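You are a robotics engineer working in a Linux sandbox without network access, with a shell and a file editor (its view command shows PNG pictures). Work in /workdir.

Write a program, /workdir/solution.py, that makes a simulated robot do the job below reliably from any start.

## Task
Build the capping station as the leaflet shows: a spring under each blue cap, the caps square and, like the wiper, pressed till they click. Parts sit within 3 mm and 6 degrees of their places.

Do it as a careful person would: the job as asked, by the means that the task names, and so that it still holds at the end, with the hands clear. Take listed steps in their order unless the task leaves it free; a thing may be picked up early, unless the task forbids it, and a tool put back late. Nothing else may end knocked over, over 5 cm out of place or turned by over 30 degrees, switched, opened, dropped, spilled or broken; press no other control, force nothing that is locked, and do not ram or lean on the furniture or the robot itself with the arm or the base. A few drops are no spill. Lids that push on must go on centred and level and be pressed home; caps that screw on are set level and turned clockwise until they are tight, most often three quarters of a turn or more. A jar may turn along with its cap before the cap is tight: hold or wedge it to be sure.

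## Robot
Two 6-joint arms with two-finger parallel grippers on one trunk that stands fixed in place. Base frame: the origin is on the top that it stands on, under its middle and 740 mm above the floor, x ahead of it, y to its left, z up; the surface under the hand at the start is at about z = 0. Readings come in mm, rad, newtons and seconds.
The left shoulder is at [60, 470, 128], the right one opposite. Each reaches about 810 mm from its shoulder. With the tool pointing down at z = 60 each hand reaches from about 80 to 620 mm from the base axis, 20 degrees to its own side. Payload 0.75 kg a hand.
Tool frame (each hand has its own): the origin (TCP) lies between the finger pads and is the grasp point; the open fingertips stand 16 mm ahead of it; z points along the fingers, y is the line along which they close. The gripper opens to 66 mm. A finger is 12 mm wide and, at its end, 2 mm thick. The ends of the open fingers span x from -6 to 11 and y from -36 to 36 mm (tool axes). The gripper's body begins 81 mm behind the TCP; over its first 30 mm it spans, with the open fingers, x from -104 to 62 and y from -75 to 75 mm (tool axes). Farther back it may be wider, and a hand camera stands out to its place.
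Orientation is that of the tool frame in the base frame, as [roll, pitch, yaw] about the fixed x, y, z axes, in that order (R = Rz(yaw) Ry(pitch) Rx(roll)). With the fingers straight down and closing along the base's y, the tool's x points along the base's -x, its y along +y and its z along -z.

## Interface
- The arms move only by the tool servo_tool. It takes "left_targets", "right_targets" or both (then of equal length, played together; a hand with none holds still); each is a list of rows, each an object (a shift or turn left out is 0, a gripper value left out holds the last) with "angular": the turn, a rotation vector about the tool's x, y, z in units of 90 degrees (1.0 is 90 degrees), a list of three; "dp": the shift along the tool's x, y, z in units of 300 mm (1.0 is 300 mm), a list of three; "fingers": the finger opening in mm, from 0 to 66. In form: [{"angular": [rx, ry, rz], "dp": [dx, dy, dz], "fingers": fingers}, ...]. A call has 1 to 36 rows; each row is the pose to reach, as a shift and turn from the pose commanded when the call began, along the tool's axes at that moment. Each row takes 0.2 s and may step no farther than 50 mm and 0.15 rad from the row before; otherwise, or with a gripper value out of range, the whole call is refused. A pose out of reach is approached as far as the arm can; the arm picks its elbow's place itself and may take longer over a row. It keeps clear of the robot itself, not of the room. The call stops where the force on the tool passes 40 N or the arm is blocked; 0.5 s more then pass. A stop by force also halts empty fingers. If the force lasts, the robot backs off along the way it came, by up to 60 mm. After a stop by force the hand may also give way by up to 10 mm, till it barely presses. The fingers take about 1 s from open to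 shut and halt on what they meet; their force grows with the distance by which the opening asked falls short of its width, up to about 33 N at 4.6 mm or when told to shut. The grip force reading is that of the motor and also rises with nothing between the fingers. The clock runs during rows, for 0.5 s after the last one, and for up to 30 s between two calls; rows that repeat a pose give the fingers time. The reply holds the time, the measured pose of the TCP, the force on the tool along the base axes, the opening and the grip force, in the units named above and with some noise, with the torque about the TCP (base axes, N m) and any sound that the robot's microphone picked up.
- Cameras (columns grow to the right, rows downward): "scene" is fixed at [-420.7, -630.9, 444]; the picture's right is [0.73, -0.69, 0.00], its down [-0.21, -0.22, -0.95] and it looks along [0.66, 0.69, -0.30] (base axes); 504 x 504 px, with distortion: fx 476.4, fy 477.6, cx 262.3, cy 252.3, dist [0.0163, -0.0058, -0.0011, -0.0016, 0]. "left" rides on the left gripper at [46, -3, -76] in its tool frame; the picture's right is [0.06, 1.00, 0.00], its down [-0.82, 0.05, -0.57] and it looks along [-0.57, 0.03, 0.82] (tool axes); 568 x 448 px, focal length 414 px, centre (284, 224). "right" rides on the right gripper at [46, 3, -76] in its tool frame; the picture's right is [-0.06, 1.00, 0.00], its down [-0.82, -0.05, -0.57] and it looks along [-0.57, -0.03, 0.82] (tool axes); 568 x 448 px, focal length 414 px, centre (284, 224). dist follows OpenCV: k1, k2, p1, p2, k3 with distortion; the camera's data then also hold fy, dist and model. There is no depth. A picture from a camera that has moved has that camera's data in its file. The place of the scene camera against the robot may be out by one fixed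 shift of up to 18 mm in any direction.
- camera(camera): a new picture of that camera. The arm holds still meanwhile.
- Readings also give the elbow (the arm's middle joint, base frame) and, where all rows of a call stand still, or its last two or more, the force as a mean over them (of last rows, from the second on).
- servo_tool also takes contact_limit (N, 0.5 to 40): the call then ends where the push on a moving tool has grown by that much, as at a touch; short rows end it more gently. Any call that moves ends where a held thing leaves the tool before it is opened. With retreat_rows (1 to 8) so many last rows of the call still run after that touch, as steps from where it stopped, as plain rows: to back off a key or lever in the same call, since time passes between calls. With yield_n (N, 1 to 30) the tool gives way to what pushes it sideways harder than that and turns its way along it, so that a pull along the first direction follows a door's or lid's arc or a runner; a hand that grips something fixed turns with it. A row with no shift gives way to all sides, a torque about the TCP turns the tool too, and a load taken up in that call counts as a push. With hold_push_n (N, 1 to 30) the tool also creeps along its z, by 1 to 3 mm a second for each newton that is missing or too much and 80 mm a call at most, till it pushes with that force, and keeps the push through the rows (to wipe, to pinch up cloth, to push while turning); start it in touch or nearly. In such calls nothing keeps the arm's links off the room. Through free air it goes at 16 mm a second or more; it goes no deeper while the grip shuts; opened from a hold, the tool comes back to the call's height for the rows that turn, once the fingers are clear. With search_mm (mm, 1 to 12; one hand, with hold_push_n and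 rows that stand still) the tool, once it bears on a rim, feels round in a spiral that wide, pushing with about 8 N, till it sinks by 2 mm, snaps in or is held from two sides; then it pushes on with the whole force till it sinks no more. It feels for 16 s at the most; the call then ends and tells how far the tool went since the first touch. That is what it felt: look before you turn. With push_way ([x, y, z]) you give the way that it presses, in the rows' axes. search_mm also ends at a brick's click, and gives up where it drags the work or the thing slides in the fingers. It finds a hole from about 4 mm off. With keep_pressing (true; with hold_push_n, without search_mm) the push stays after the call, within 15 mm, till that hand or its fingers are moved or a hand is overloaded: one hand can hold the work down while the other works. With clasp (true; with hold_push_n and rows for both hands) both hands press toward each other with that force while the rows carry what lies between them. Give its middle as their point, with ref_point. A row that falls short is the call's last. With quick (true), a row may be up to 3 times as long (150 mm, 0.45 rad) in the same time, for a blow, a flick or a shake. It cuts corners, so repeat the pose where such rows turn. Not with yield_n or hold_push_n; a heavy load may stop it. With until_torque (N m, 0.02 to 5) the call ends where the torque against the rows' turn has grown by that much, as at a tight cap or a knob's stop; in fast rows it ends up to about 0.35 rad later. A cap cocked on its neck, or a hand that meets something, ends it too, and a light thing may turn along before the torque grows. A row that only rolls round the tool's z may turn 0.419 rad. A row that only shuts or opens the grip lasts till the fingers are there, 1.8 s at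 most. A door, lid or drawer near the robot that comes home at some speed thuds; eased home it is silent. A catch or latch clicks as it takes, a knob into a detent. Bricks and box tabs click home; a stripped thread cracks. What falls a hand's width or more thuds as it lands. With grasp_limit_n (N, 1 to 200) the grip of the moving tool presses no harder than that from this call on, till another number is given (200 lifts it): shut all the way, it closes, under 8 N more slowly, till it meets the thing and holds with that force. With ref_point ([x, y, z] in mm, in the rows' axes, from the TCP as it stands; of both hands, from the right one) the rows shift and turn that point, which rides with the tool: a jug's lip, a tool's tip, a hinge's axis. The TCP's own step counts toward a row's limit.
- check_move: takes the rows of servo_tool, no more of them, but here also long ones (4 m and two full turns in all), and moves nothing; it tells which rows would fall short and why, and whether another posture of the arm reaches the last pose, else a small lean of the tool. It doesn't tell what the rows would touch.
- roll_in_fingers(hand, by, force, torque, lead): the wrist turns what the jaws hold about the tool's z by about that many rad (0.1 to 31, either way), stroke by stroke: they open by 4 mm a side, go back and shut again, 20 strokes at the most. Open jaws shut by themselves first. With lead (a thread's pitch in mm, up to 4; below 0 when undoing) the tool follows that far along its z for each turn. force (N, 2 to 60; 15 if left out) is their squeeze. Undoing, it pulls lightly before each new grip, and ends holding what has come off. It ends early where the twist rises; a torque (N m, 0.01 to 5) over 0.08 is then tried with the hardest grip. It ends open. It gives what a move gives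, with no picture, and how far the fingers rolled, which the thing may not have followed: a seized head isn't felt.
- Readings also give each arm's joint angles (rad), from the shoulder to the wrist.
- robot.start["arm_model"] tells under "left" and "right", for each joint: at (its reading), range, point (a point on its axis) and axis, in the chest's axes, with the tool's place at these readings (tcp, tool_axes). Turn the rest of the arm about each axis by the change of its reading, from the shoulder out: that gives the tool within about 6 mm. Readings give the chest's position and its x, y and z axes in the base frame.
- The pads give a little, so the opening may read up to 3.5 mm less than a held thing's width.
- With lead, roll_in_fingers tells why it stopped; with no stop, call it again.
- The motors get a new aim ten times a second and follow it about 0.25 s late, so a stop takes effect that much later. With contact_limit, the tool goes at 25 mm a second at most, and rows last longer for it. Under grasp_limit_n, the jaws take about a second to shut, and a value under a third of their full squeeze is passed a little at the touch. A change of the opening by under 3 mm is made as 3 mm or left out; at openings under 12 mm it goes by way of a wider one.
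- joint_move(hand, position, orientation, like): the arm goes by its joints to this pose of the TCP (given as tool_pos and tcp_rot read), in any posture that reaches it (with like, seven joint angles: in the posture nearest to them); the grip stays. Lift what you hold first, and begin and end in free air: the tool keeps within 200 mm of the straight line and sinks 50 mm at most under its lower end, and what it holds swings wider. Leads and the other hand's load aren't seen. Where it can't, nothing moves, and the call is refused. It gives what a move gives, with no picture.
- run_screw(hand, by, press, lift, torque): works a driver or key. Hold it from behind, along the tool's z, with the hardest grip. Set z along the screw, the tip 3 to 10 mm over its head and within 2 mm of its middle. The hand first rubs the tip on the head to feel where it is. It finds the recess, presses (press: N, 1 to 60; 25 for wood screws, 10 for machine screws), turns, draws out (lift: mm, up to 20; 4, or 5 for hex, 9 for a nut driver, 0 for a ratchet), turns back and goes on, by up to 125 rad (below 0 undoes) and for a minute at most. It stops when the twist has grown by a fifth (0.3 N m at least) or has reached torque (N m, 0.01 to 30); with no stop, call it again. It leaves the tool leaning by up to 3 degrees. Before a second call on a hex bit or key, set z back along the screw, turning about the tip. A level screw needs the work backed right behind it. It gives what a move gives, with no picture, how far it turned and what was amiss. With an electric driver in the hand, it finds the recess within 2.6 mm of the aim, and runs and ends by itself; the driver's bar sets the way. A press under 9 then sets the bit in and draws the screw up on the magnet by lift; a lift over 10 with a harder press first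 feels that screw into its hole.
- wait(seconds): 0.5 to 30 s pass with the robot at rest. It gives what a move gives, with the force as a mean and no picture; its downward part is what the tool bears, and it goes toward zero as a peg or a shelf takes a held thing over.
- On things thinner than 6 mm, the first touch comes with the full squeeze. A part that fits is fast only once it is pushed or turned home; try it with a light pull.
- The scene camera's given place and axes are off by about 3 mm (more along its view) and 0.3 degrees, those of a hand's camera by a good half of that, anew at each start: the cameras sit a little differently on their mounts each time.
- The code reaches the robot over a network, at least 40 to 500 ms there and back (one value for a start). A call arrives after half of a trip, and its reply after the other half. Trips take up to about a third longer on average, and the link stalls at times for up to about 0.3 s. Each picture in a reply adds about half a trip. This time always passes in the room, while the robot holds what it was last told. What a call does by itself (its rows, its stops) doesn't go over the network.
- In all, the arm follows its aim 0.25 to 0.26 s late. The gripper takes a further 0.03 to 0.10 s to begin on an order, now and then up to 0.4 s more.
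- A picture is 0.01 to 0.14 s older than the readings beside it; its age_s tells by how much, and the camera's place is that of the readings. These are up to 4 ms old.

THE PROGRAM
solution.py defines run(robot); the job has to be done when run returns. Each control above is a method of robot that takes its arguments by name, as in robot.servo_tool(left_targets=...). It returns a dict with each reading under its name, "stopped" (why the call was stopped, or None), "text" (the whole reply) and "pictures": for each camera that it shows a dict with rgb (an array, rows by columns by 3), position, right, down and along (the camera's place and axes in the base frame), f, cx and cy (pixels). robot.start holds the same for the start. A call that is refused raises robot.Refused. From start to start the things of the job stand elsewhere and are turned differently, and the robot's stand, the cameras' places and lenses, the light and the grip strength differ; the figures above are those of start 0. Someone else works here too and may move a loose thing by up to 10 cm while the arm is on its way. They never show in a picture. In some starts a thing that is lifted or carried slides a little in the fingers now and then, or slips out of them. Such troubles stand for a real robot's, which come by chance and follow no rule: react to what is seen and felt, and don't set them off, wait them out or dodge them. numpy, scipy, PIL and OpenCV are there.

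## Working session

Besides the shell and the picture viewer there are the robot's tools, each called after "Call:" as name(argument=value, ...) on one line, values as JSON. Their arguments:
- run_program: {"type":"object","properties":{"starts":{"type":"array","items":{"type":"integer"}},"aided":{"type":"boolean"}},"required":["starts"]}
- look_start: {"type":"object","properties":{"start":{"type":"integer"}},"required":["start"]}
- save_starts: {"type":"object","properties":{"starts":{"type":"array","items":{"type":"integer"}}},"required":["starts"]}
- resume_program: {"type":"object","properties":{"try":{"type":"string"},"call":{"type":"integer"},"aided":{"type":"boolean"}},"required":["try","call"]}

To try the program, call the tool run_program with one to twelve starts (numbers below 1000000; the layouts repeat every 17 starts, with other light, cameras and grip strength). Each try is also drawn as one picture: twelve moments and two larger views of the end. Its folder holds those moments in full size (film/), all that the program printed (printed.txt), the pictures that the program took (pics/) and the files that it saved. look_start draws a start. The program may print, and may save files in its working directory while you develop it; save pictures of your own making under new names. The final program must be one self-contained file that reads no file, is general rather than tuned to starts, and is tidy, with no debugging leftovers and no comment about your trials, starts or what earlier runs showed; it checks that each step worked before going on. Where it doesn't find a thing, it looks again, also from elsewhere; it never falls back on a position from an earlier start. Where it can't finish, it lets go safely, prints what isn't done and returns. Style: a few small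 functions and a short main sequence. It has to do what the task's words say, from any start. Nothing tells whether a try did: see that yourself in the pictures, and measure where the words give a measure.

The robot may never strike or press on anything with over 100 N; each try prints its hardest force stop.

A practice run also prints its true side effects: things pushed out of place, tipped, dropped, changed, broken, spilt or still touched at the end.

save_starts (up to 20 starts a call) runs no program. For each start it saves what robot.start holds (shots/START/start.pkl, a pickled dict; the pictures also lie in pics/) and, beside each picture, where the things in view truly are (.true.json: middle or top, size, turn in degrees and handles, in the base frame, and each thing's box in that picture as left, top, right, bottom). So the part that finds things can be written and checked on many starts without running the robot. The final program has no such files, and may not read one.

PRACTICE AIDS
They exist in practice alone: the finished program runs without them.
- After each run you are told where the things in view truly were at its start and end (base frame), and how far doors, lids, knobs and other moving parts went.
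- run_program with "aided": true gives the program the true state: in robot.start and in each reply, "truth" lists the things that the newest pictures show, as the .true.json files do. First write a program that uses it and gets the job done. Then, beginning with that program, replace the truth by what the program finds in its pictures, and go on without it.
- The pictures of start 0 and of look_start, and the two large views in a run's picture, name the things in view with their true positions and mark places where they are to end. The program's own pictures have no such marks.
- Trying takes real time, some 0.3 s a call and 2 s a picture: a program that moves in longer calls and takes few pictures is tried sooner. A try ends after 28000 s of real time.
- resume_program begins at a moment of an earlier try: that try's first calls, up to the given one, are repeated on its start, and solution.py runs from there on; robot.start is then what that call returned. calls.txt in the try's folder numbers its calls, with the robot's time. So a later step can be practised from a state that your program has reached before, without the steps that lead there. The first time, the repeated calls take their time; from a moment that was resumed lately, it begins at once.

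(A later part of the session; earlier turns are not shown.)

View /workdir/tmp/lefts0.png

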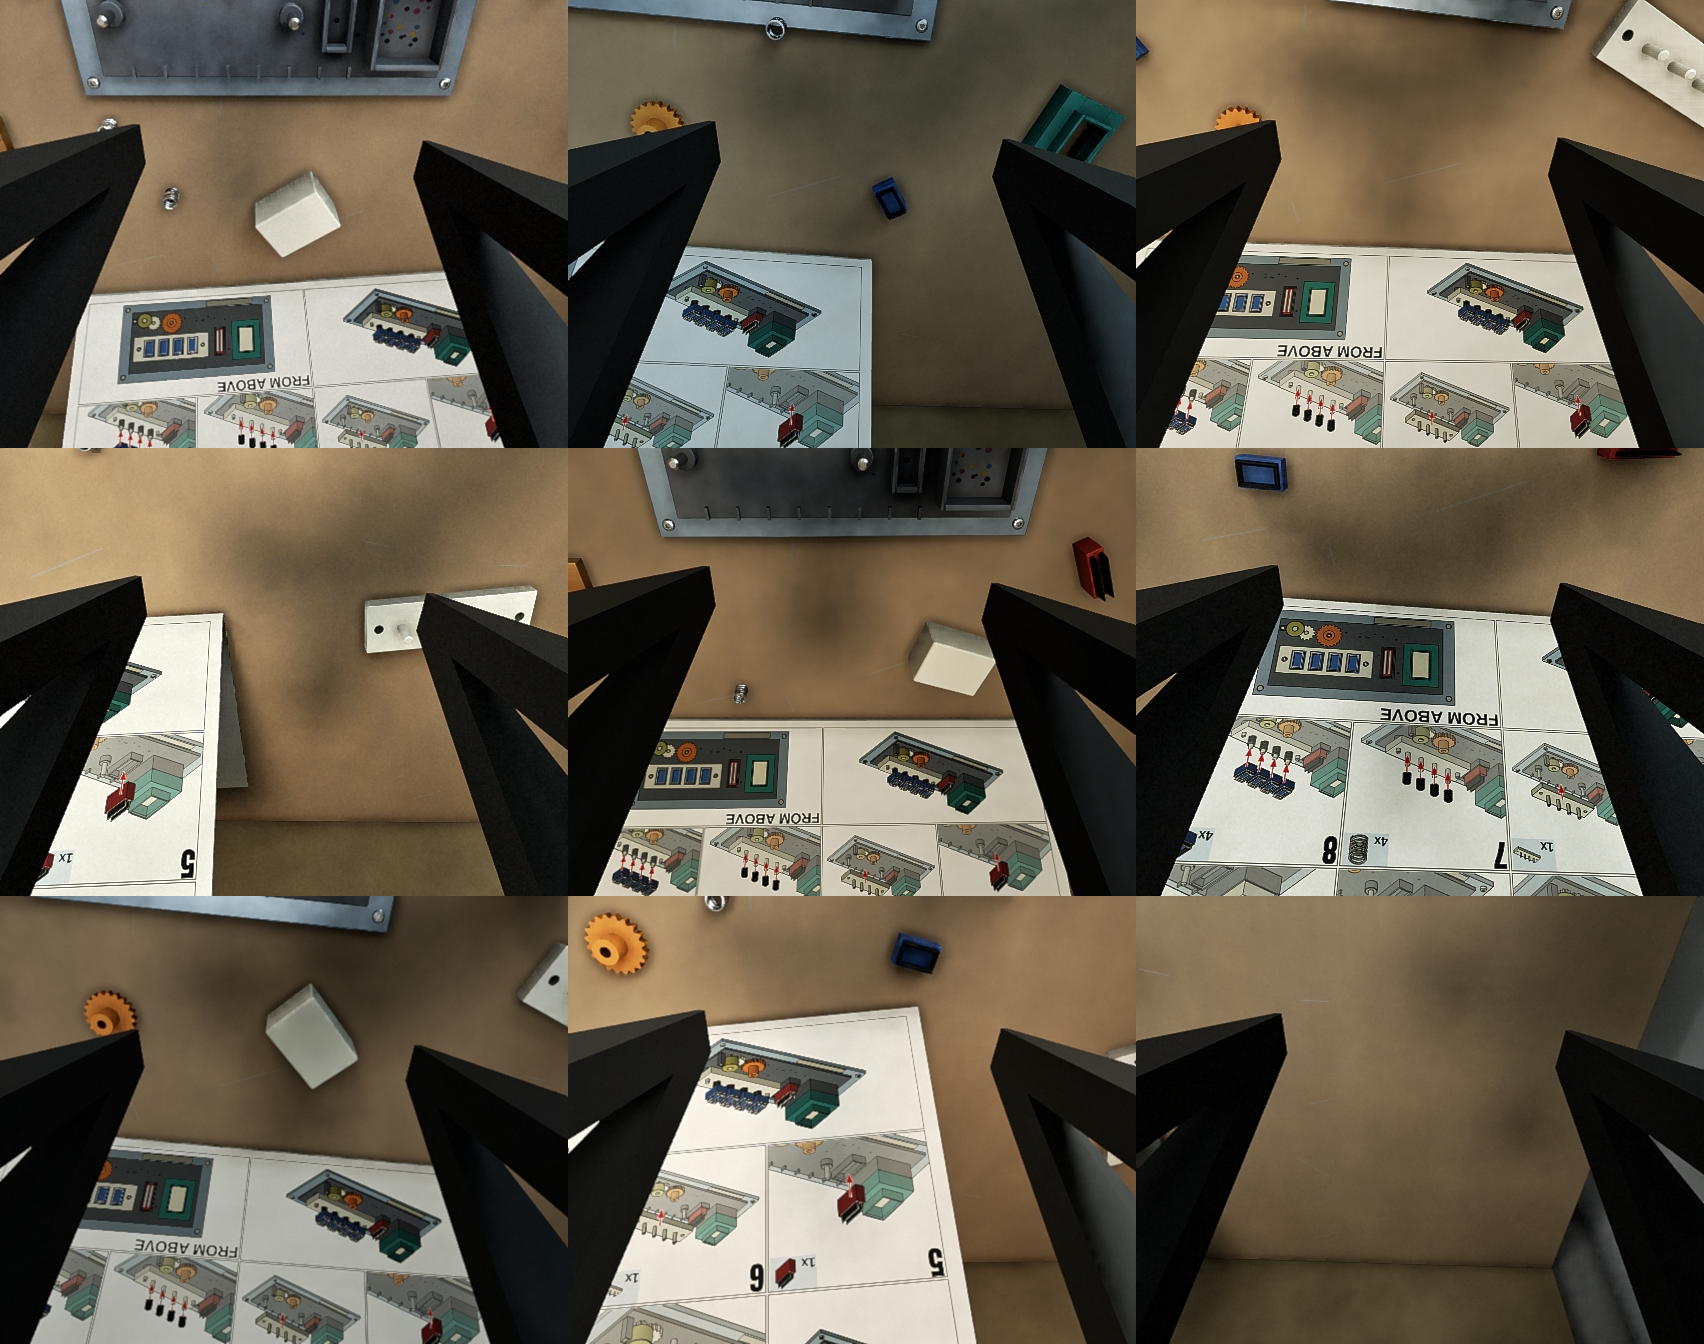

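```bash
cd /workdir; cat > solution.py <<'E'
import numpy as np, os, pickle, sys
from scipy.spatial.transform import Rotation as Rot

DOWN = np.array([[-1.,0,0],[0,1,0],[0,0,-1]])
def Rz(a): return Rot.from_rotvec([0,0,np.radians(a)]).as_matrix()
def Ry(a): return Rot.from_rotvec([0,np.radians(a),0]).as_matrix()

class B:
    def __init__(s, robot):
        s.r=robot; s.last=robot.start
    def pose(s,h):
        return np.array(s.last[h+'_tool_pos']), Rot.from_euler('xyz',s.last[h+'_tcp_rot']).as_matrix()
    def move(s,h,p,R,fingers=None,step=30,**kw):
        p0,R0=s.pose(h)
        dp=R0.T@(np.array(p,float)-p0); rv=Rot.from_matrix(R0.T@R).as_rotvec()
        n=int(max(1,np.ceil(np.linalg.norm(dp)/step),np.ceil(np.linalg.norm(rv)/0.12)))
        rows=[]
        for i in range(1,n+1):
            row={'dp':list(dp*i/n/300),'angular':list(rv*i/n/(np.pi/2))}
            if fingers is not None: row['fingers']=fingers
            rows.append(row)
        s.last=s.r.servo_tool(**{h+'_targets':rows},**kw)
        q,Rq=s.pose(h)
        print('move',h,np.round(p,1),'err',np.round(q-p,1),np.round(np.degrees(Rot.from_matrix(Rq@R.T).as_rotvec()),2),s.last['stopped'],s.last['clock'],s.last[h+'_wrist_force'],list(s.last['pictures']))
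        return s.last

def run(robot):
    print(os.getcwd(), sys.version, os.listdir('.'), os.path.exists('/workdir/solution.py'), [a for a in dir(robot)])
    print(robot.start.keys())
    print(robot.start.get('truth'))
    b=B(robot)
    r=b.move('right',[300,-420,290],DOWN)
    print(r['text']); print(r.keys())
    Rl=Ry(-18)@DOWN
    for p in ([400,60,230],[480,0,240],[480,130,240],[450,0,160],[450,130,160],[420,-20,110]):
        b.move('left',p,Rl)
        r=robot.camera(camera='left')
    print(r['text']); print(r.keys()); print(r.get('truth'))
    Rd=Ry(30)@DOWN
    for p in ([280,0,200],[270,50,110],[270,-50,110]):
        b.move('left',p,Rd)
        r=robot.camera(camera='left')
    for p in ([200,50,100],[200,-50,100]):
        b.move('left',p,DOWN)
        r=robot.camera(camera='left')
    r=robot.camera(camera='scene')
E
```

```text
(no output)
```

Call:
run_program(starts=[0], aided=true)

```text
start 0: the program ran to its end; ended at 23 s after 24 calls; force stops 0; side effects: none; picture: runs/003_start0/film.png
truly, at the start (base frame, mm): lift gear middle [144.0, -7.0, 11.0], turned -115.0 degrees; waste ink pad middle [435.0, 43.0, 17.0], turned -146.0 degrees; spittoon funnel middle [127.0, 322.0, 15.0], turned 64.0 degrees; cap sled middle [84.0, 102.0, 17.0], turned -99.0 degrees; cap spring middle [264.0, 204.0, 8.0], turned 101.0 degrees; cap spring middle [255.0, -128.0, 8.0], turned -20.0 degrees; cap spring middle [423.0, -57.0, 8.0], turned 28.0 degrees; cap spring middle [365.0, -93.0, 8.0], turned 170.0 degrees; nozzle wiper middle [342.0, 280.0, 16.0], turned 140.0 degrees; nozzle cap middle [288.0, -259.0, 9.0], turned 89.0 degrees; nozzle cap middle [427.0, -114.0, 9.0], turned 60.0 degrees; nozzle cap middle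 [507.0, -270.0, 9.0], turned 34.0 degrees; nozzle cap middle [222.0, -195.0, 9.0], turned -78.0 degrees; peg strip middle [375.0, -255.0, 8.0], turned -90.0 degrees; station leaflet middle [619.0, 59.0, 133.0], turned -87.0 degrees
truly, at the end (base frame, mm): lift gear middle [144.0, -7.0, 11.0], turned -115.0 degrees; waste ink pad middle [435.0, 43.0, 17.0], turned -146.0 degrees; spittoon funnel middle [127.0, 322.0, 15.0], turned 64.0 degrees; cap sled middle [84.0, 102.0, 17.0], turned -99.0 degrees; cap spring middle [264.0, 204.0, 8.0], turned 101.0 degrees; cap spring middle [255.0, -128.0, 8.0], turned -20.0 degrees; cap spring middle [423.0, -57.0, 8.0], turned 28.0 degrees; cap spring middle [365.0, -93.0, 8.0], turned 170.0 degrees; nozzle wiper middle [342.0, 280.0, 16.0], turned 140.0 degrees; nozzle cap middle [288.0, -259.0, 9.0], turned 89.0 degrees; nozzle cap middle [427.0, -114.0, 9.0], turned 60.0 degrees; nozzle cap middle [222.0, -195.0, 9.0], turned -78.0 degrees; peg strip middle [375.0, -255.0, 8.0], turned -90.0 degrees; station leaflet middle [619.0, 59.0, 133.0], turned -87.0 degrees
tre': [144.0, -7.0, 11.0], 'size': [36.0, 36.0, 22.0], 'yaw': -115.0, 'tilt': 0, 'foot_top_z': [0.0, 22.0]}, {'name': 'waste ink pad', 'centre': [435.0, 43.0, 17.0], 'size': [40.0, 56.0, 34.0], 'yaw': -146.0, 'tilt': 0, 'foot_top_z': [0.0, 34.0]}, {'name': 'spittoon funnel', 'centre': [127.0, 322.0, 15.0], 'size': [47.0, 63.0, 30.0], 'yaw': 64.0, 'tilt': 0, 'foot_top_z': [0.0, 30.0]}, {'name': 'cap sled', 'centre': [84.0, 102.0, 17.0], 'size': [124.0, 40.0, 34.0], 'yaw': -99.0, 'tilt': 0, 'foot_top_z': [0.0, 34.0]}, {'name': 'cap spring', 'centre': [264.0, 204.0, 8.0], 'size': [12.0, 12.0, 15.0], 'yaw': 101.0, 'tilt': 0, 'foot_top_z': [0.0, 15.0]}, {'name':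 'cap spring', 'centre': [255.0, -128.0, 8.0], 'size': [12.0, 12.0, 15.0], 'yaw': -20.0, 'tilt': 0, 'foot_top_z': [0.0, 15.0]}, {'name': 'cap spring', 'centre': [423.0, -57.0, 8.0], 'size': [12.0, 12.0, 15.0], 'yaw': 28.0, 'tilt': 0, 'foot_top_z': [0.0, 15.0]}, {'name': 'cap spring', 'centre': [365.0, -93.0, 8.0], 'size': [12.0, 12.0, 15.0], 'yaw': 170.0, 'tilt': 0, 'foot_top_z': [0.0, 15.0]}, {'name': 'nozzle wiper', 'centre': [342.0, 280.0, 16.0], 'size': [12.0, 40.0, 32.0], 'yaw': 140.0, 'tilt': 0, 'foot_top_z': [0.0, 32.0]}, {'name': 'nozzle cap', 'centre': [288.0, -259.0, 9.0], 'size': [18.0, 28.0, 17.0], 'yaw': 89.0, 'tilt': 0, 'foot_top_z': [0.0, 17.0]}, {'name': 'nozzle cap', 'centre': [427.0, -114.0, 9.0], 'size': [18.0, 28.0, 17.0], 'yaw': 60.0, 'tilt': 0, 'foot_top_z': [0.0, 17.0]}, {'name': 'nozzle cap', 'centre': [507.0, -270.0, 9.0], 'size': [18.0, 28.0, 17.0], 'yaw': 34.0, 'tilt': 0, 'foot_top_z': [0.0, 17.0]}, {'name': 'nozzle cap', 'centre': [222.0, -195.0, 9.0], 'size': [18.0, 28.0, 17.0], 'yaw': -78.0, 'tilt': 0, 'foot_top_z': [0.0, 17.0]}, {'name': 'station leaflet', 'centre': [619.0, 59.0, 133.0], 'size': [420.0, 193.0, 265.0], 'yaw': -87.0, 'tilt': 0, 'foot_top_z': [0.0, 265.0]}, {'name': 'peg strip', 'centre': [375.0, -255.0, 8.0], 'size': [180.0, 36.0, 16.0], 'yaw': -90.0, 'tilt': 0, 'foot_top_z': [0.0, 16.0]}]
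move left [280   0 200] err [ 99.3 -12.3 -62. ] [  0.06 -35.67  -0.11] None 14.3 [-2.6, 2.4, -0.8] []
move left [270  50 110] err [ 1.9 -0.8 -9.2] [ 0.43  0.02 -0.04] None 16.4 [3.0, -5.3, -0.2] []
move left [270 -50 110] err [ 1.2 26.2  3.5] [0.33 0.2  0.13] None 18.3 [-1.3, 2.7, 0.7] []
move left [200  50 100] err [-0.3 -2.5 -1.9] [-0.49  0.   -0.44] None 20.4 [2.3, -4.3, 0.1] []
move left [200 -50 100] err [1.2 3.6 4.5] [-0.21 -0.4   0.21] None 22.1 [-2.0, 6.8, -0.7] []
```

```bash
cd /workdir; ls -R runs/003_start0; cut -c1-400 runs/003_start0/printed.txt | head -80; cat runs/003_start0/calls.txt | cut -c1-200
```

```text
runs/003_start0:
calls.txt
film
film.png
pics
printed.txt
solution.py

runs/003_start0/film:
00_0s.png
01_0s.png
02_7s.png
03_7s.png
04_13s.png
05_13s.png
06_18s.png
07_18s.png
08_22s.png
09_22s.png
10_23s.png
11_23s.png

runs/003_start0/pics:
000_left.json
000_left.png
000_right.json
000_right.png
000_scene.json
000_scene.png
003_left.json
003_left.png
005_left.json
005_left.png
008_left.json
008_left.png
010_left.json
010_left.png
012_left.json
012_left.png
015_left.json
015_left.png
017_left.json
017_left.png
019_left.json
019_left.png
022_left.json
022_left.png
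024_left.json
024_left.png
026_left.json
026_left.png
027_scene.json
027_scene.png
/workdir/runs/003_start0 3.13.15 (main, Aug  5 2026, 12:25:43) [GCC 15.3.0] ['.link', 'solution.py', 'printed.txt', 'pics'] True ['Refused', '__class__', '__delattr__', '__dict__', '__dir__', '__doc__', '__eq__', '__firstlineno__', '__format__', '__ge__', '__getattr__', '__getattribute__', '__getstate__', '__gt__', '__hash__', '__init__', '__init_subclass__', '__le__', '__lt__', '__module__', '__n
dict_keys(['stopped', 'text', 'clock', 'left_tool_pos', 'left_tcp_rot', 'left_wrist_force', 'left_moment', 'left_opening', 'left_finger_force', 'left_joint angles', 'left_elbow', 'right_tool_pos', 'right_tcp_rot', 'right_wrist_force', 'right_moment', 'right_opening', 'right_finger_force', 'right_joint angles', 'right_elbow', 'chest position', 'chest axes', 'truth', 'pictures', 'arm_model'])
[{'name': 'lift gear', 'centre': [144.0, -7.0, 11.0], 'size': [36.0, 36.0, 22.0], 'yaw': -115.0, 'tilt': 0, 'foot_top_z': [0.0, 22.0]}, {'name': 'waste ink pad', 'centre': [435.0, 43.0, 17.0], 'size': [40.0, 56.0, 34.0], 'yaw': -146.0, 'tilt': 0, 'foot_top_z': [0.0, 34.0]}, {'name': 'spittoon funnel', 'centre': [127.0, 322.0, 15.0], 'size': [47.0, 63.0, 30.0], 'yaw': 64.0, 'tilt': 0, 'foot_top_z':
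move right [ 300 -420  290] err [0.4 1.9 0.1] [ 0.21 -0.   -0.09] None 1.6 [2.5, 0.3, 2.6] []
clock: 1.6
left_tool_pos: [287.0, 11.7, 219.4]
left_tcp_rot: [3.12, -0.011, 3.133]
left_wrist_force: [-0.7, 1.7, -0.9]
left_moment: [0.02, 0.06, -0.02]
left_opening: 65.9
left_finger_force: 0.0
left_joint angles: [1.11, 0.654, 0.0, 0.614, 0.002, 1.899, 1.101]
left_elbow: [161.9, 263.9, 330.1]
right_tool_pos: [300.4, -418.1, 290.1]
right_tcp_rot: [3.138, 0.0, 3.14]
right_wrist_force: [2.5, 0.3, 2.6]
right_moment: [0.01, 0.06, -0.01]
right_opening: 65.9
right_finger_force: 0.0
right_joint angles: [0.211, -0.354, 0.0, 1.723, 0.003, 1.772, 0.211]
right_elbow: [13.1, -479.8, 430.0]
right joints allow a turn about the tool's z of: [2.793, -3.142]
chest position: [0.1, 0.1, 127.9]
chest axes: [[1.0, 0.0, 0.0], [0.0, 1.0, 0.0], [0.0, 0.0, 1.0]]
dict_keys(['stopped', 'text', 'clock', 'left_tool_pos', 'left_tcp_rot', 'left_wrist_force', 'left_moment', 'left_opening', 'left_finger_force', 'left_joint angles', 'left_elbow', 'right_tool_pos', 'right_tcp_rot', 'right_wrist_force', 'right_moment', 'right_opening', 'right_finger_force', 'right_joint angles', 'right_elbow', "right joints allow a turn about the tool's z of", 'chest position', 'che
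move left [400  60 230] err [ 0.1 -2.3 -8.1] [0.42 0.98 0.1 ] None 3.5 [4.8, -7.4, 2.4] []
move left [480   0 240] err [-53.9  40.3  -2.2] [-0.3   0.24 -0.12] None 4.8 [-1.3, 2.8, -0.4] []
move left [480 130 240] err [ 3.4 -0.2 -9.4] [0.19 0.41 0.56] None 6.7 [6.3, -6.6, 2.9] []
move left [450   0 160] err [ 1.7 21.3 17.9] [-0.09 -0.28 -0.41] None 8.8 [-2.8, 4.2, 0.0] []
move left [450 130 160] err [ 2.  -3.7 -4.1] [-0.09 -0.22  0.23] None 10.6 [4.0, -3.6, 0.9] []
move left [420 -20 110] err [-2.8  4.   5. ] [ 0.02 -0.22 -0.08] None 12.8 [-5.3, 7.6, -1.0] []
taken
dict_keys(['stopped', 'text', 'taken', 'truth', 'pictures'])
[{'name': 'lift gear', 'centre': [144.0, -7.0, 11.0], 'size': [36.0, 36.0, 22.0], 'yaw': -115.0, 'tilt': 0, 'foot_top_z': [0.0, 22.0]}, {'name': 'waste ink pad', 'centre': [435.0, 43.0, 17.0], 'size': [40.0, 56.0, 34.0], 'yaw': -146.0, 'tilt': 0, 'foot_top_z': [0.0, 34.0]}, {'name': 'spittoon funnel', 'centre': [127.0, 322.0, 15.0], 'size': [47.0, 63.0, 30.0], 'yaw': 64.0, 'tilt': 0, 'foot_top_z':
move left [280   0 200] err [ 99.3 -12.3 -62. ] [  0.06 -35.67  -0.11] None 14.3 [-2.6, 2.4, -0.8] []
move left [270  50 110] err [ 1.9 -0.8 -9.2] [ 0.43  0.02 -0.04] None 16.4 [3.0, -5.3, -0.2] []
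move left [270 -50 110] err [ 1.2 26.2  3.5] [0.33 0.2  0.13] None 18.3 [-1.3, 2.7, 0.7] []
move left [200  50 100] err [-0.3 -2.5 -1.9] [-0.49  0.   -0.44] None 20.4 [2.3, -4.3, 0.1] []
move left [200 -50 100] err [1.2 3.6 4.5] [-0.21 -0.4   0.21] None 22.1 [-2.0, 6.8, -0.7] []
1 1.6 s servo_tool
2 3.5 s servo_tool
3 3.6 s camera
4 4.8 s servo_tool
5 5.0 s camera
6 6.7 s servo_tool
7 6.8 s camera
8 8.8 s servo_tool
9 8.9 s camera
10 10.6 s servo_tool
11 10.8 s camera
12 12.8 s servo_tool
13 13.0 s camera
14 14.3 s servo_tool
15 14.5 s camera
16 16.4 s servo_tool
17 16.6 s camera
18 18.3 s servo_tool
19 18.5 s camera
20 20.4 s servo_tool
21 20.6 s camera
22 22.1 s servo_tool
23 22.2 s camera
24 22.5 s camera
```

View /workdir/runs/003_start0/film.png

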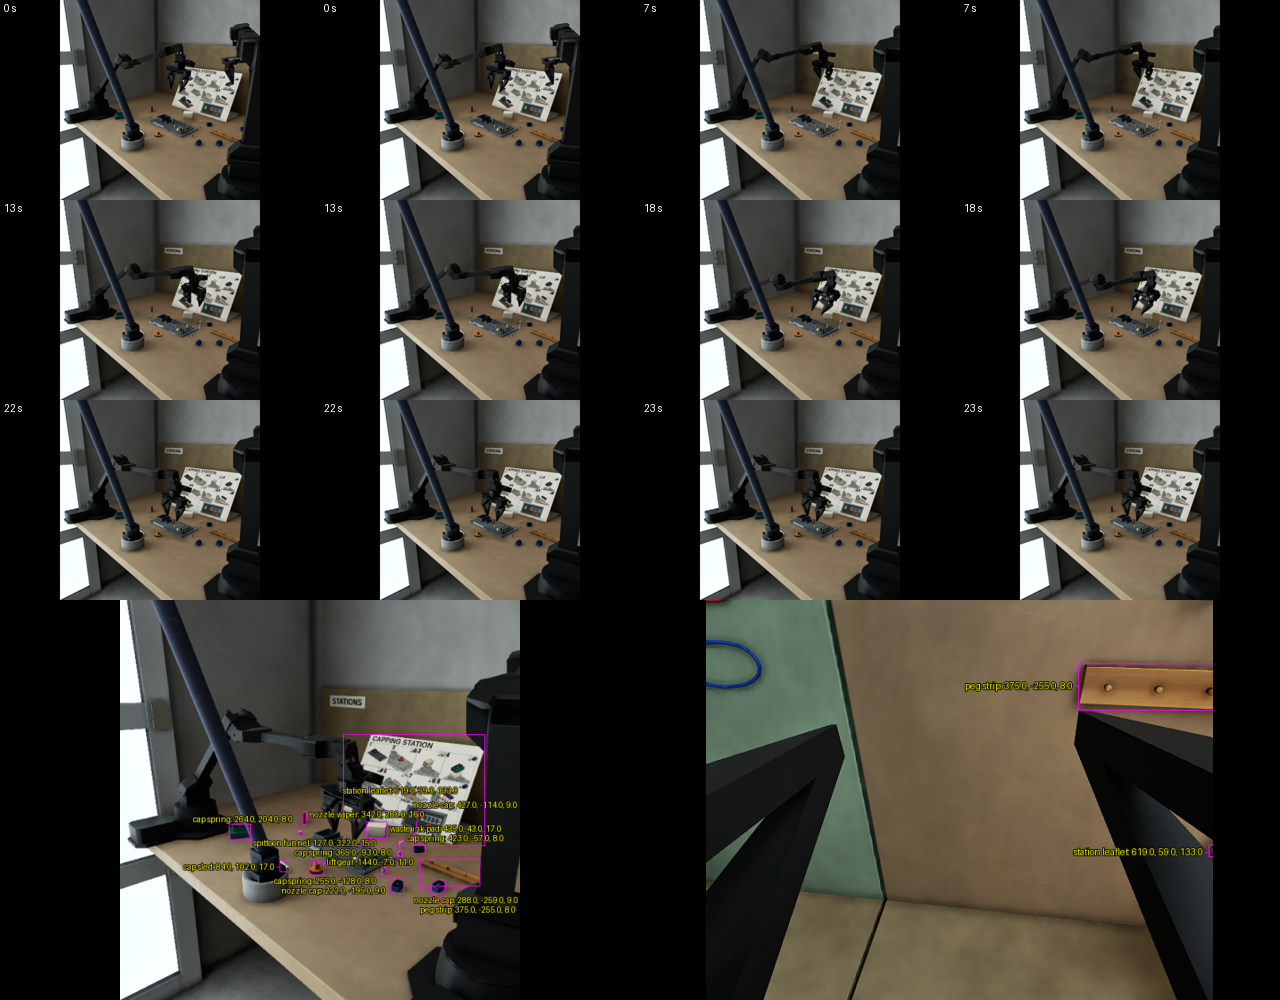

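```bash
cd /workdir; cat > tmp/mont.py <<'E'
import sys
from PIL import Image, ImageDraw
# usage: mont.py out cols scale rot files...
out,cols,scale,rot=sys.argv[1],int(sys.argv[2]),float(sys.argv[3]),int(sys.argv[4])
fs=sys.argv[5:]
ims=[]
for f in fs:
    im=Image.open(f).convert('RGB')
    if rot: im=im.rotate(rot)
    im=im.resize((int(im.width*scale),int(im.height*scale)),Image.BICUBIC)
    ImageDraw.Draw(im).text((3,3),f.split('/')[-1],fill=(255,255,0))
    ims.append(im)
w=max(i.width for i in ims);h=max(i.height for i in ims)
rows=(len(ims)+cols-1)//cols
W=Image.new('RGB',(w*cols,h*rows))
for k,i in enumerate(ims): W.paste(i,(w*(k%cols),h*(k//cols)))
W.save(out)
E
P=runs/003_start0/pics; python3 tmp/mont.py tmp/a.png 2 1.6 180 $P/005_left.png $P/008_left.png $P/010_left.png $P/012_left.png; python3 tmp/mont.py tmp/b.png 2 1.6 180 $P/019_left.png $P/022_left.png $P/024_left.png $P/026_left.png
```

```text
(no output)
```

View /workdir/tmp/a.png

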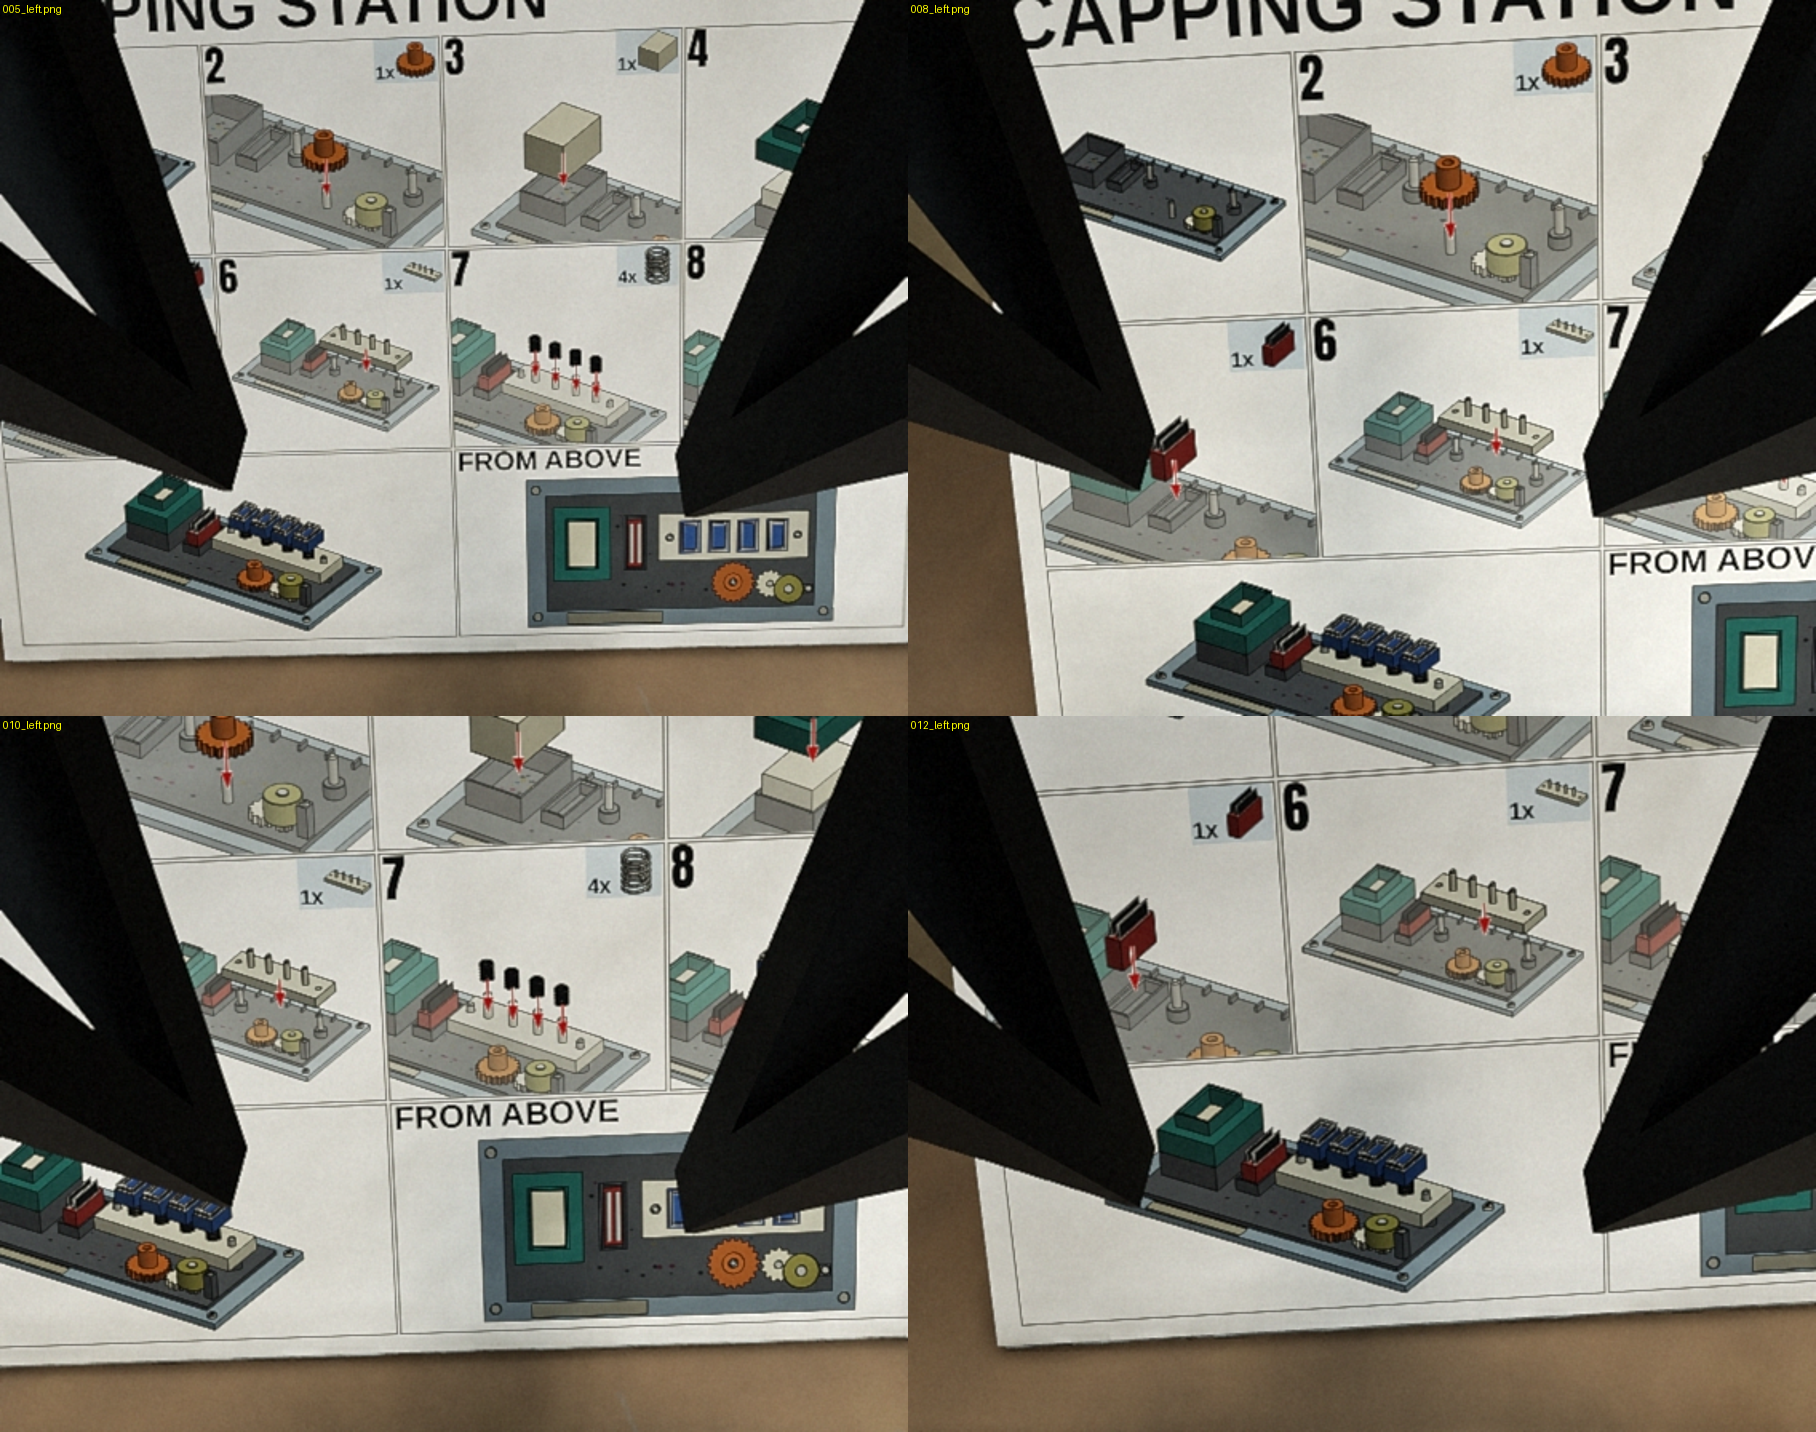

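View /workdir/tmp/b.png

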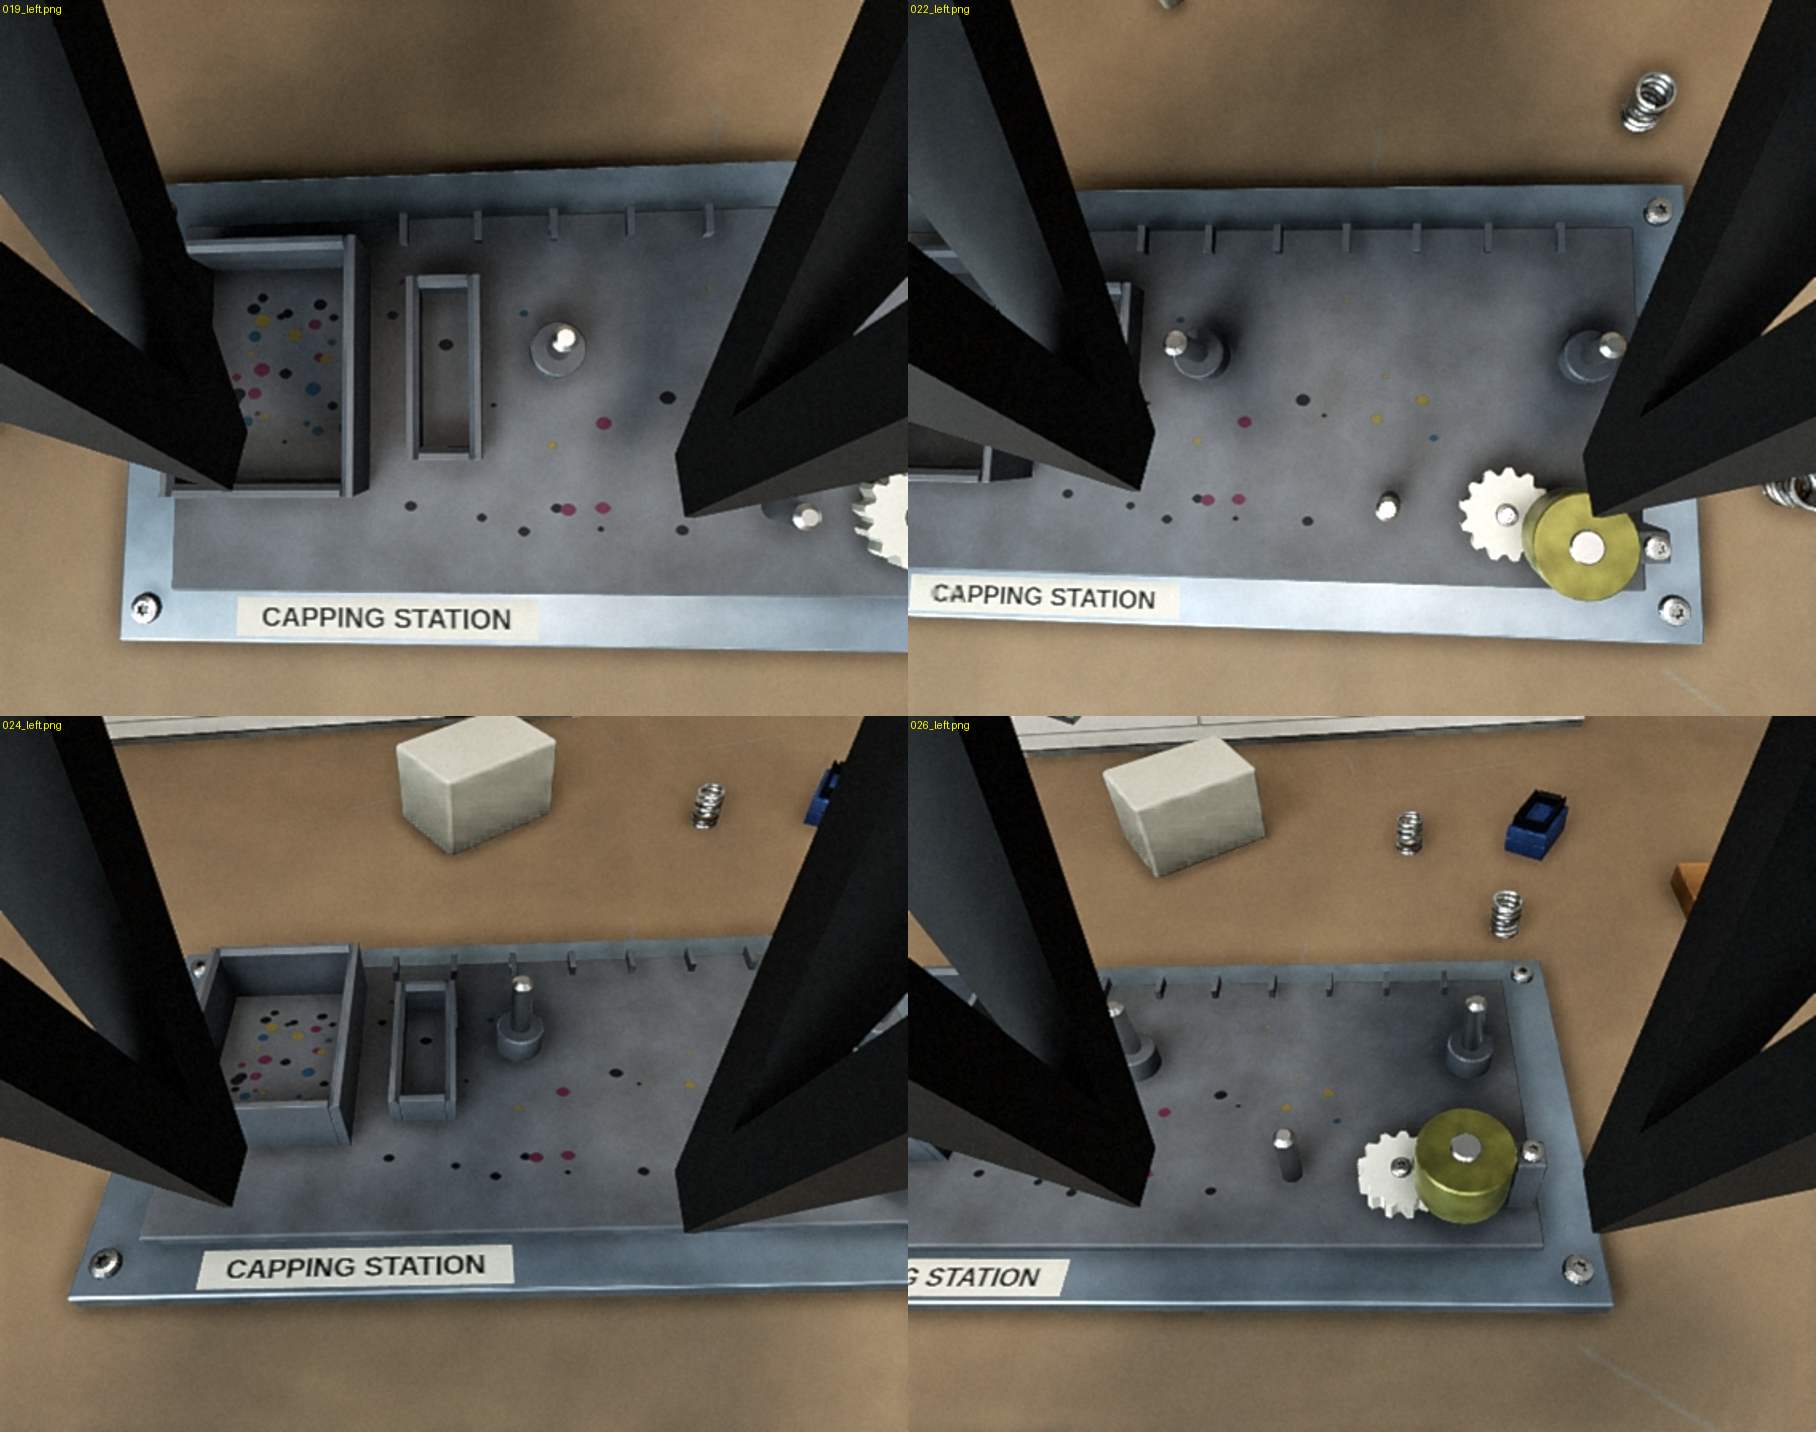

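```bash
cd /workdir; df -h . | tail -1; mkdir -p dev; cat > dev/log.py <<'E'
import pickle, time
class Logged:
    """Development wrapper: records each call and reply."""
    def __init__(s, robot, name='log.pkl'):
        s._r=robot; s.Refused=robot.Refused; s.start=robot.start; s._f=open(name,'wb'); s._n=0; s.tag=None
        s._put('start',{},robot.start)
    def _put(s,name,kw,rep):
        rep=dict(rep); rep['pictures']={c:{k:v for k,v in p.items() if k!='rgb'} for c,p in rep.get('pictures',{}).items()}
        pickle.dump(dict(n=s._n,name=name,kw=kw,rep=rep,tag=s.tag),s._f); s._f.flush(); s._n+=1
    def note(s,**kw):
        pickle.dump(dict(n=s._n,name='note',kw=kw,rep={'pictures':{}},tag=s.tag),s._f); s._f.flush()
    def __getattr__(s,name):
        fn=getattr(s._r,name)
        def call(**kw):
            rep=fn(**kw); s._put(name,kw,rep); return rep
        return call
E
cat > dev/base0.py <<'E'
import numpy as np
from scipy.spatial.transform import Rotation as Rot
DOWN = np.array([[-1.,0,0],[0,1,0],[0,0,-1]])
def Rz(a): return Rot.from_rotvec([0,0,np.radians(a)]).as_matrix()
def Ry(a): return Rot.from_rotvec([0,np.radians(a),0]).as_matrix()
def Rx(a): return Rot.from_rotvec([np.radians(a),0,0]).as_matrix()
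class B:
    def __init__(s, robot):
        s.r=robot; s.last=robot.start
    def pose(s,h):
        return np.array(s.last[h+'_tool_pos']), Rot.from_euler('xyz',s.last[h+'_tcp_rot']).as_matrix()
    def move(s,h,p,R,fingers=None,step=30,hold=1,**kw):
        p0,R0=s.pose(h)
        dp=R0.T@(np.array(p,float)-p0); rv=Rot.from_matrix(R0.T@R).as_rotvec()
        n=int(max(1,np.ceil(np.linalg.norm(dp)/step),np.ceil(np.linalg.norm(rv)/0.13)))
        rows=[]
        for i in list(range(1,n+1))+[n]*hold:
            row={'dp':list(dp*i/n/300),'angular':list(rv*i/n/(np.pi/2))}
            if fingers is not None: row['fingers']=fingers
            rows.append(row)
        s.last=s.r.servo_tool(**{h+'_targets':rows},**kw)
        q,Rq=s.pose(h)
        print('move',h,np.round(p,1),'err',np.round(q-p,1),np.round(np.degrees(Rot.from_matrix(Rq@R.T).as_rotvec()),2),s.last['stopped'],s.last['clock'],s.last[h+'_wrist_force'])
        return s.last
E
cat > dev/exp1.py <<'E'
def run(robot):
    robot=Logged(robot); b=B(robot)
    T={}
    for t in robot.start['truth']: T.setdefault(t['name'],[]).append(t)
    def shot(h,p,R,tag,f=None):
        robot.tag=tag; b.move(h,p,R,f); robot.camera(camera=h)
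    b.move('right',[300,-420,200],DOWN)
    # plate, left arm
    for p,R in [([270,20,170],Ry(10)@DOWN),([200,0,160],DOWN),([200,70,90],DOWN),([240,70,85],DOWN),([270,60,85],Ry(25)@DOWN),([250,0,85],Ry(25)@DOWN),([220,0,80],DOWN),
                ([270,90,90],Rz(-45)@DOWN),([270,130,90],Rz(-90)@DOWN),([270,50,85],Rz(-90)@DOWN),([270,0,85],Rz(-90)@DOWN),([280,140,170],Rz(-90)@DOWN),([270,60,120],DOWN),([270,20,85],Rz(90)@DOWN),([270,60,85],Rz(90)@DOWN),([270,60,120],DOWN)]:
        shot('left',p,R,'plate')
    # left parts
    for name,yaws in [('nozzle wiper',[-40,5,50]),('spittoon funnel',[-26,19,64]),('cap spring',[0,60])]:
        t=T[name][0]; c=np.array(t['centre']); top=t['foot_top_z'][1]
        b.move('left',[c[0],c[1],130],Rz(yaws[0])@DOWN)
        for y in yaws:
            R=Rz(y)@DOWN
            shot('left',np.array([c[0],c[1],top+42])+R[:,0]*22,R,name)
        R=Rz(yaws[0])@Ry(30)@DOWN
        shot('left',np.array([c[0],c[1],top+42]),R,name)
        R=Rz(yaws[0])@Ry(-25)@DOWN
        shot('left',np.array([c[0],c[1],top+35])+Rz(yaws[0])@[-55,0,0],R,name)
        b.move('left',[c[0],c[1],130],DOWN)
    b.move('left',[300,400,200],DOWN)
    b.move('right',[270,-100,170],DOWN)
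    for p,R in [([200,-20,160],DOWN),([200,-70,90],DOWN),([240,-70,85],DOWN),([270,-60,85],Ry(25)@DOWN),([270,-90,90],Rz(45)@DOWN),([270,-140,90],Rz(90)@DOWN),([270,-60,85],Rz(90)@DOWN),([270,0,85],Rz(90)@DOWN),([280,-140,170],Rz(90)@DOWN),([270,-60,120],DOWN),([270,-20,85],Rz(-90)@DOWN),([270,-60,85],Rz(-90)@DOWN),([270,-60,120],DOWN)]:
        shot('right',p,R,'plate')
    for name,k,yaws in [('nozzle cap',3,[-78,-33,12]),('lift gear',0,[20,60])]:
        t=T[name][k]; c=np.array(t['centre']); top=t['foot_top_z'][1]
        b.move('right',[c[0]+30,c[1],130],Rz(yaws[0])@DOWN)
        for y in yaws:
            R=Rz(y)@DOWN
            shot('right',np.array([c[0],c[1],top+38])+R[:,0]*18,R,name)
        R=Rz(yaws[0])@Ry(30)@DOWN
        shot('right',np.array([c[0],c[1],top+42]),R,name)
        if k:
          for y in (yaws[0],yaws[2]):
            R=Rz(y)@Ry(-25)@DOWN
            shot('right',np.array([c[0],c[1],top+30])+Rz(y)@[-50,0,0],R,name)
        b.move('right',[c[0]+30,c[1],130],DOWN)
    b.move('right',[300,-300,200],DOWN)
    robot.camera(camera='scene')
E
cat dev/log.py dev/base0.py dev/exp1.py > solution.py
```

```text
/dev/vda        252G  1.4G   80G   2% /
```

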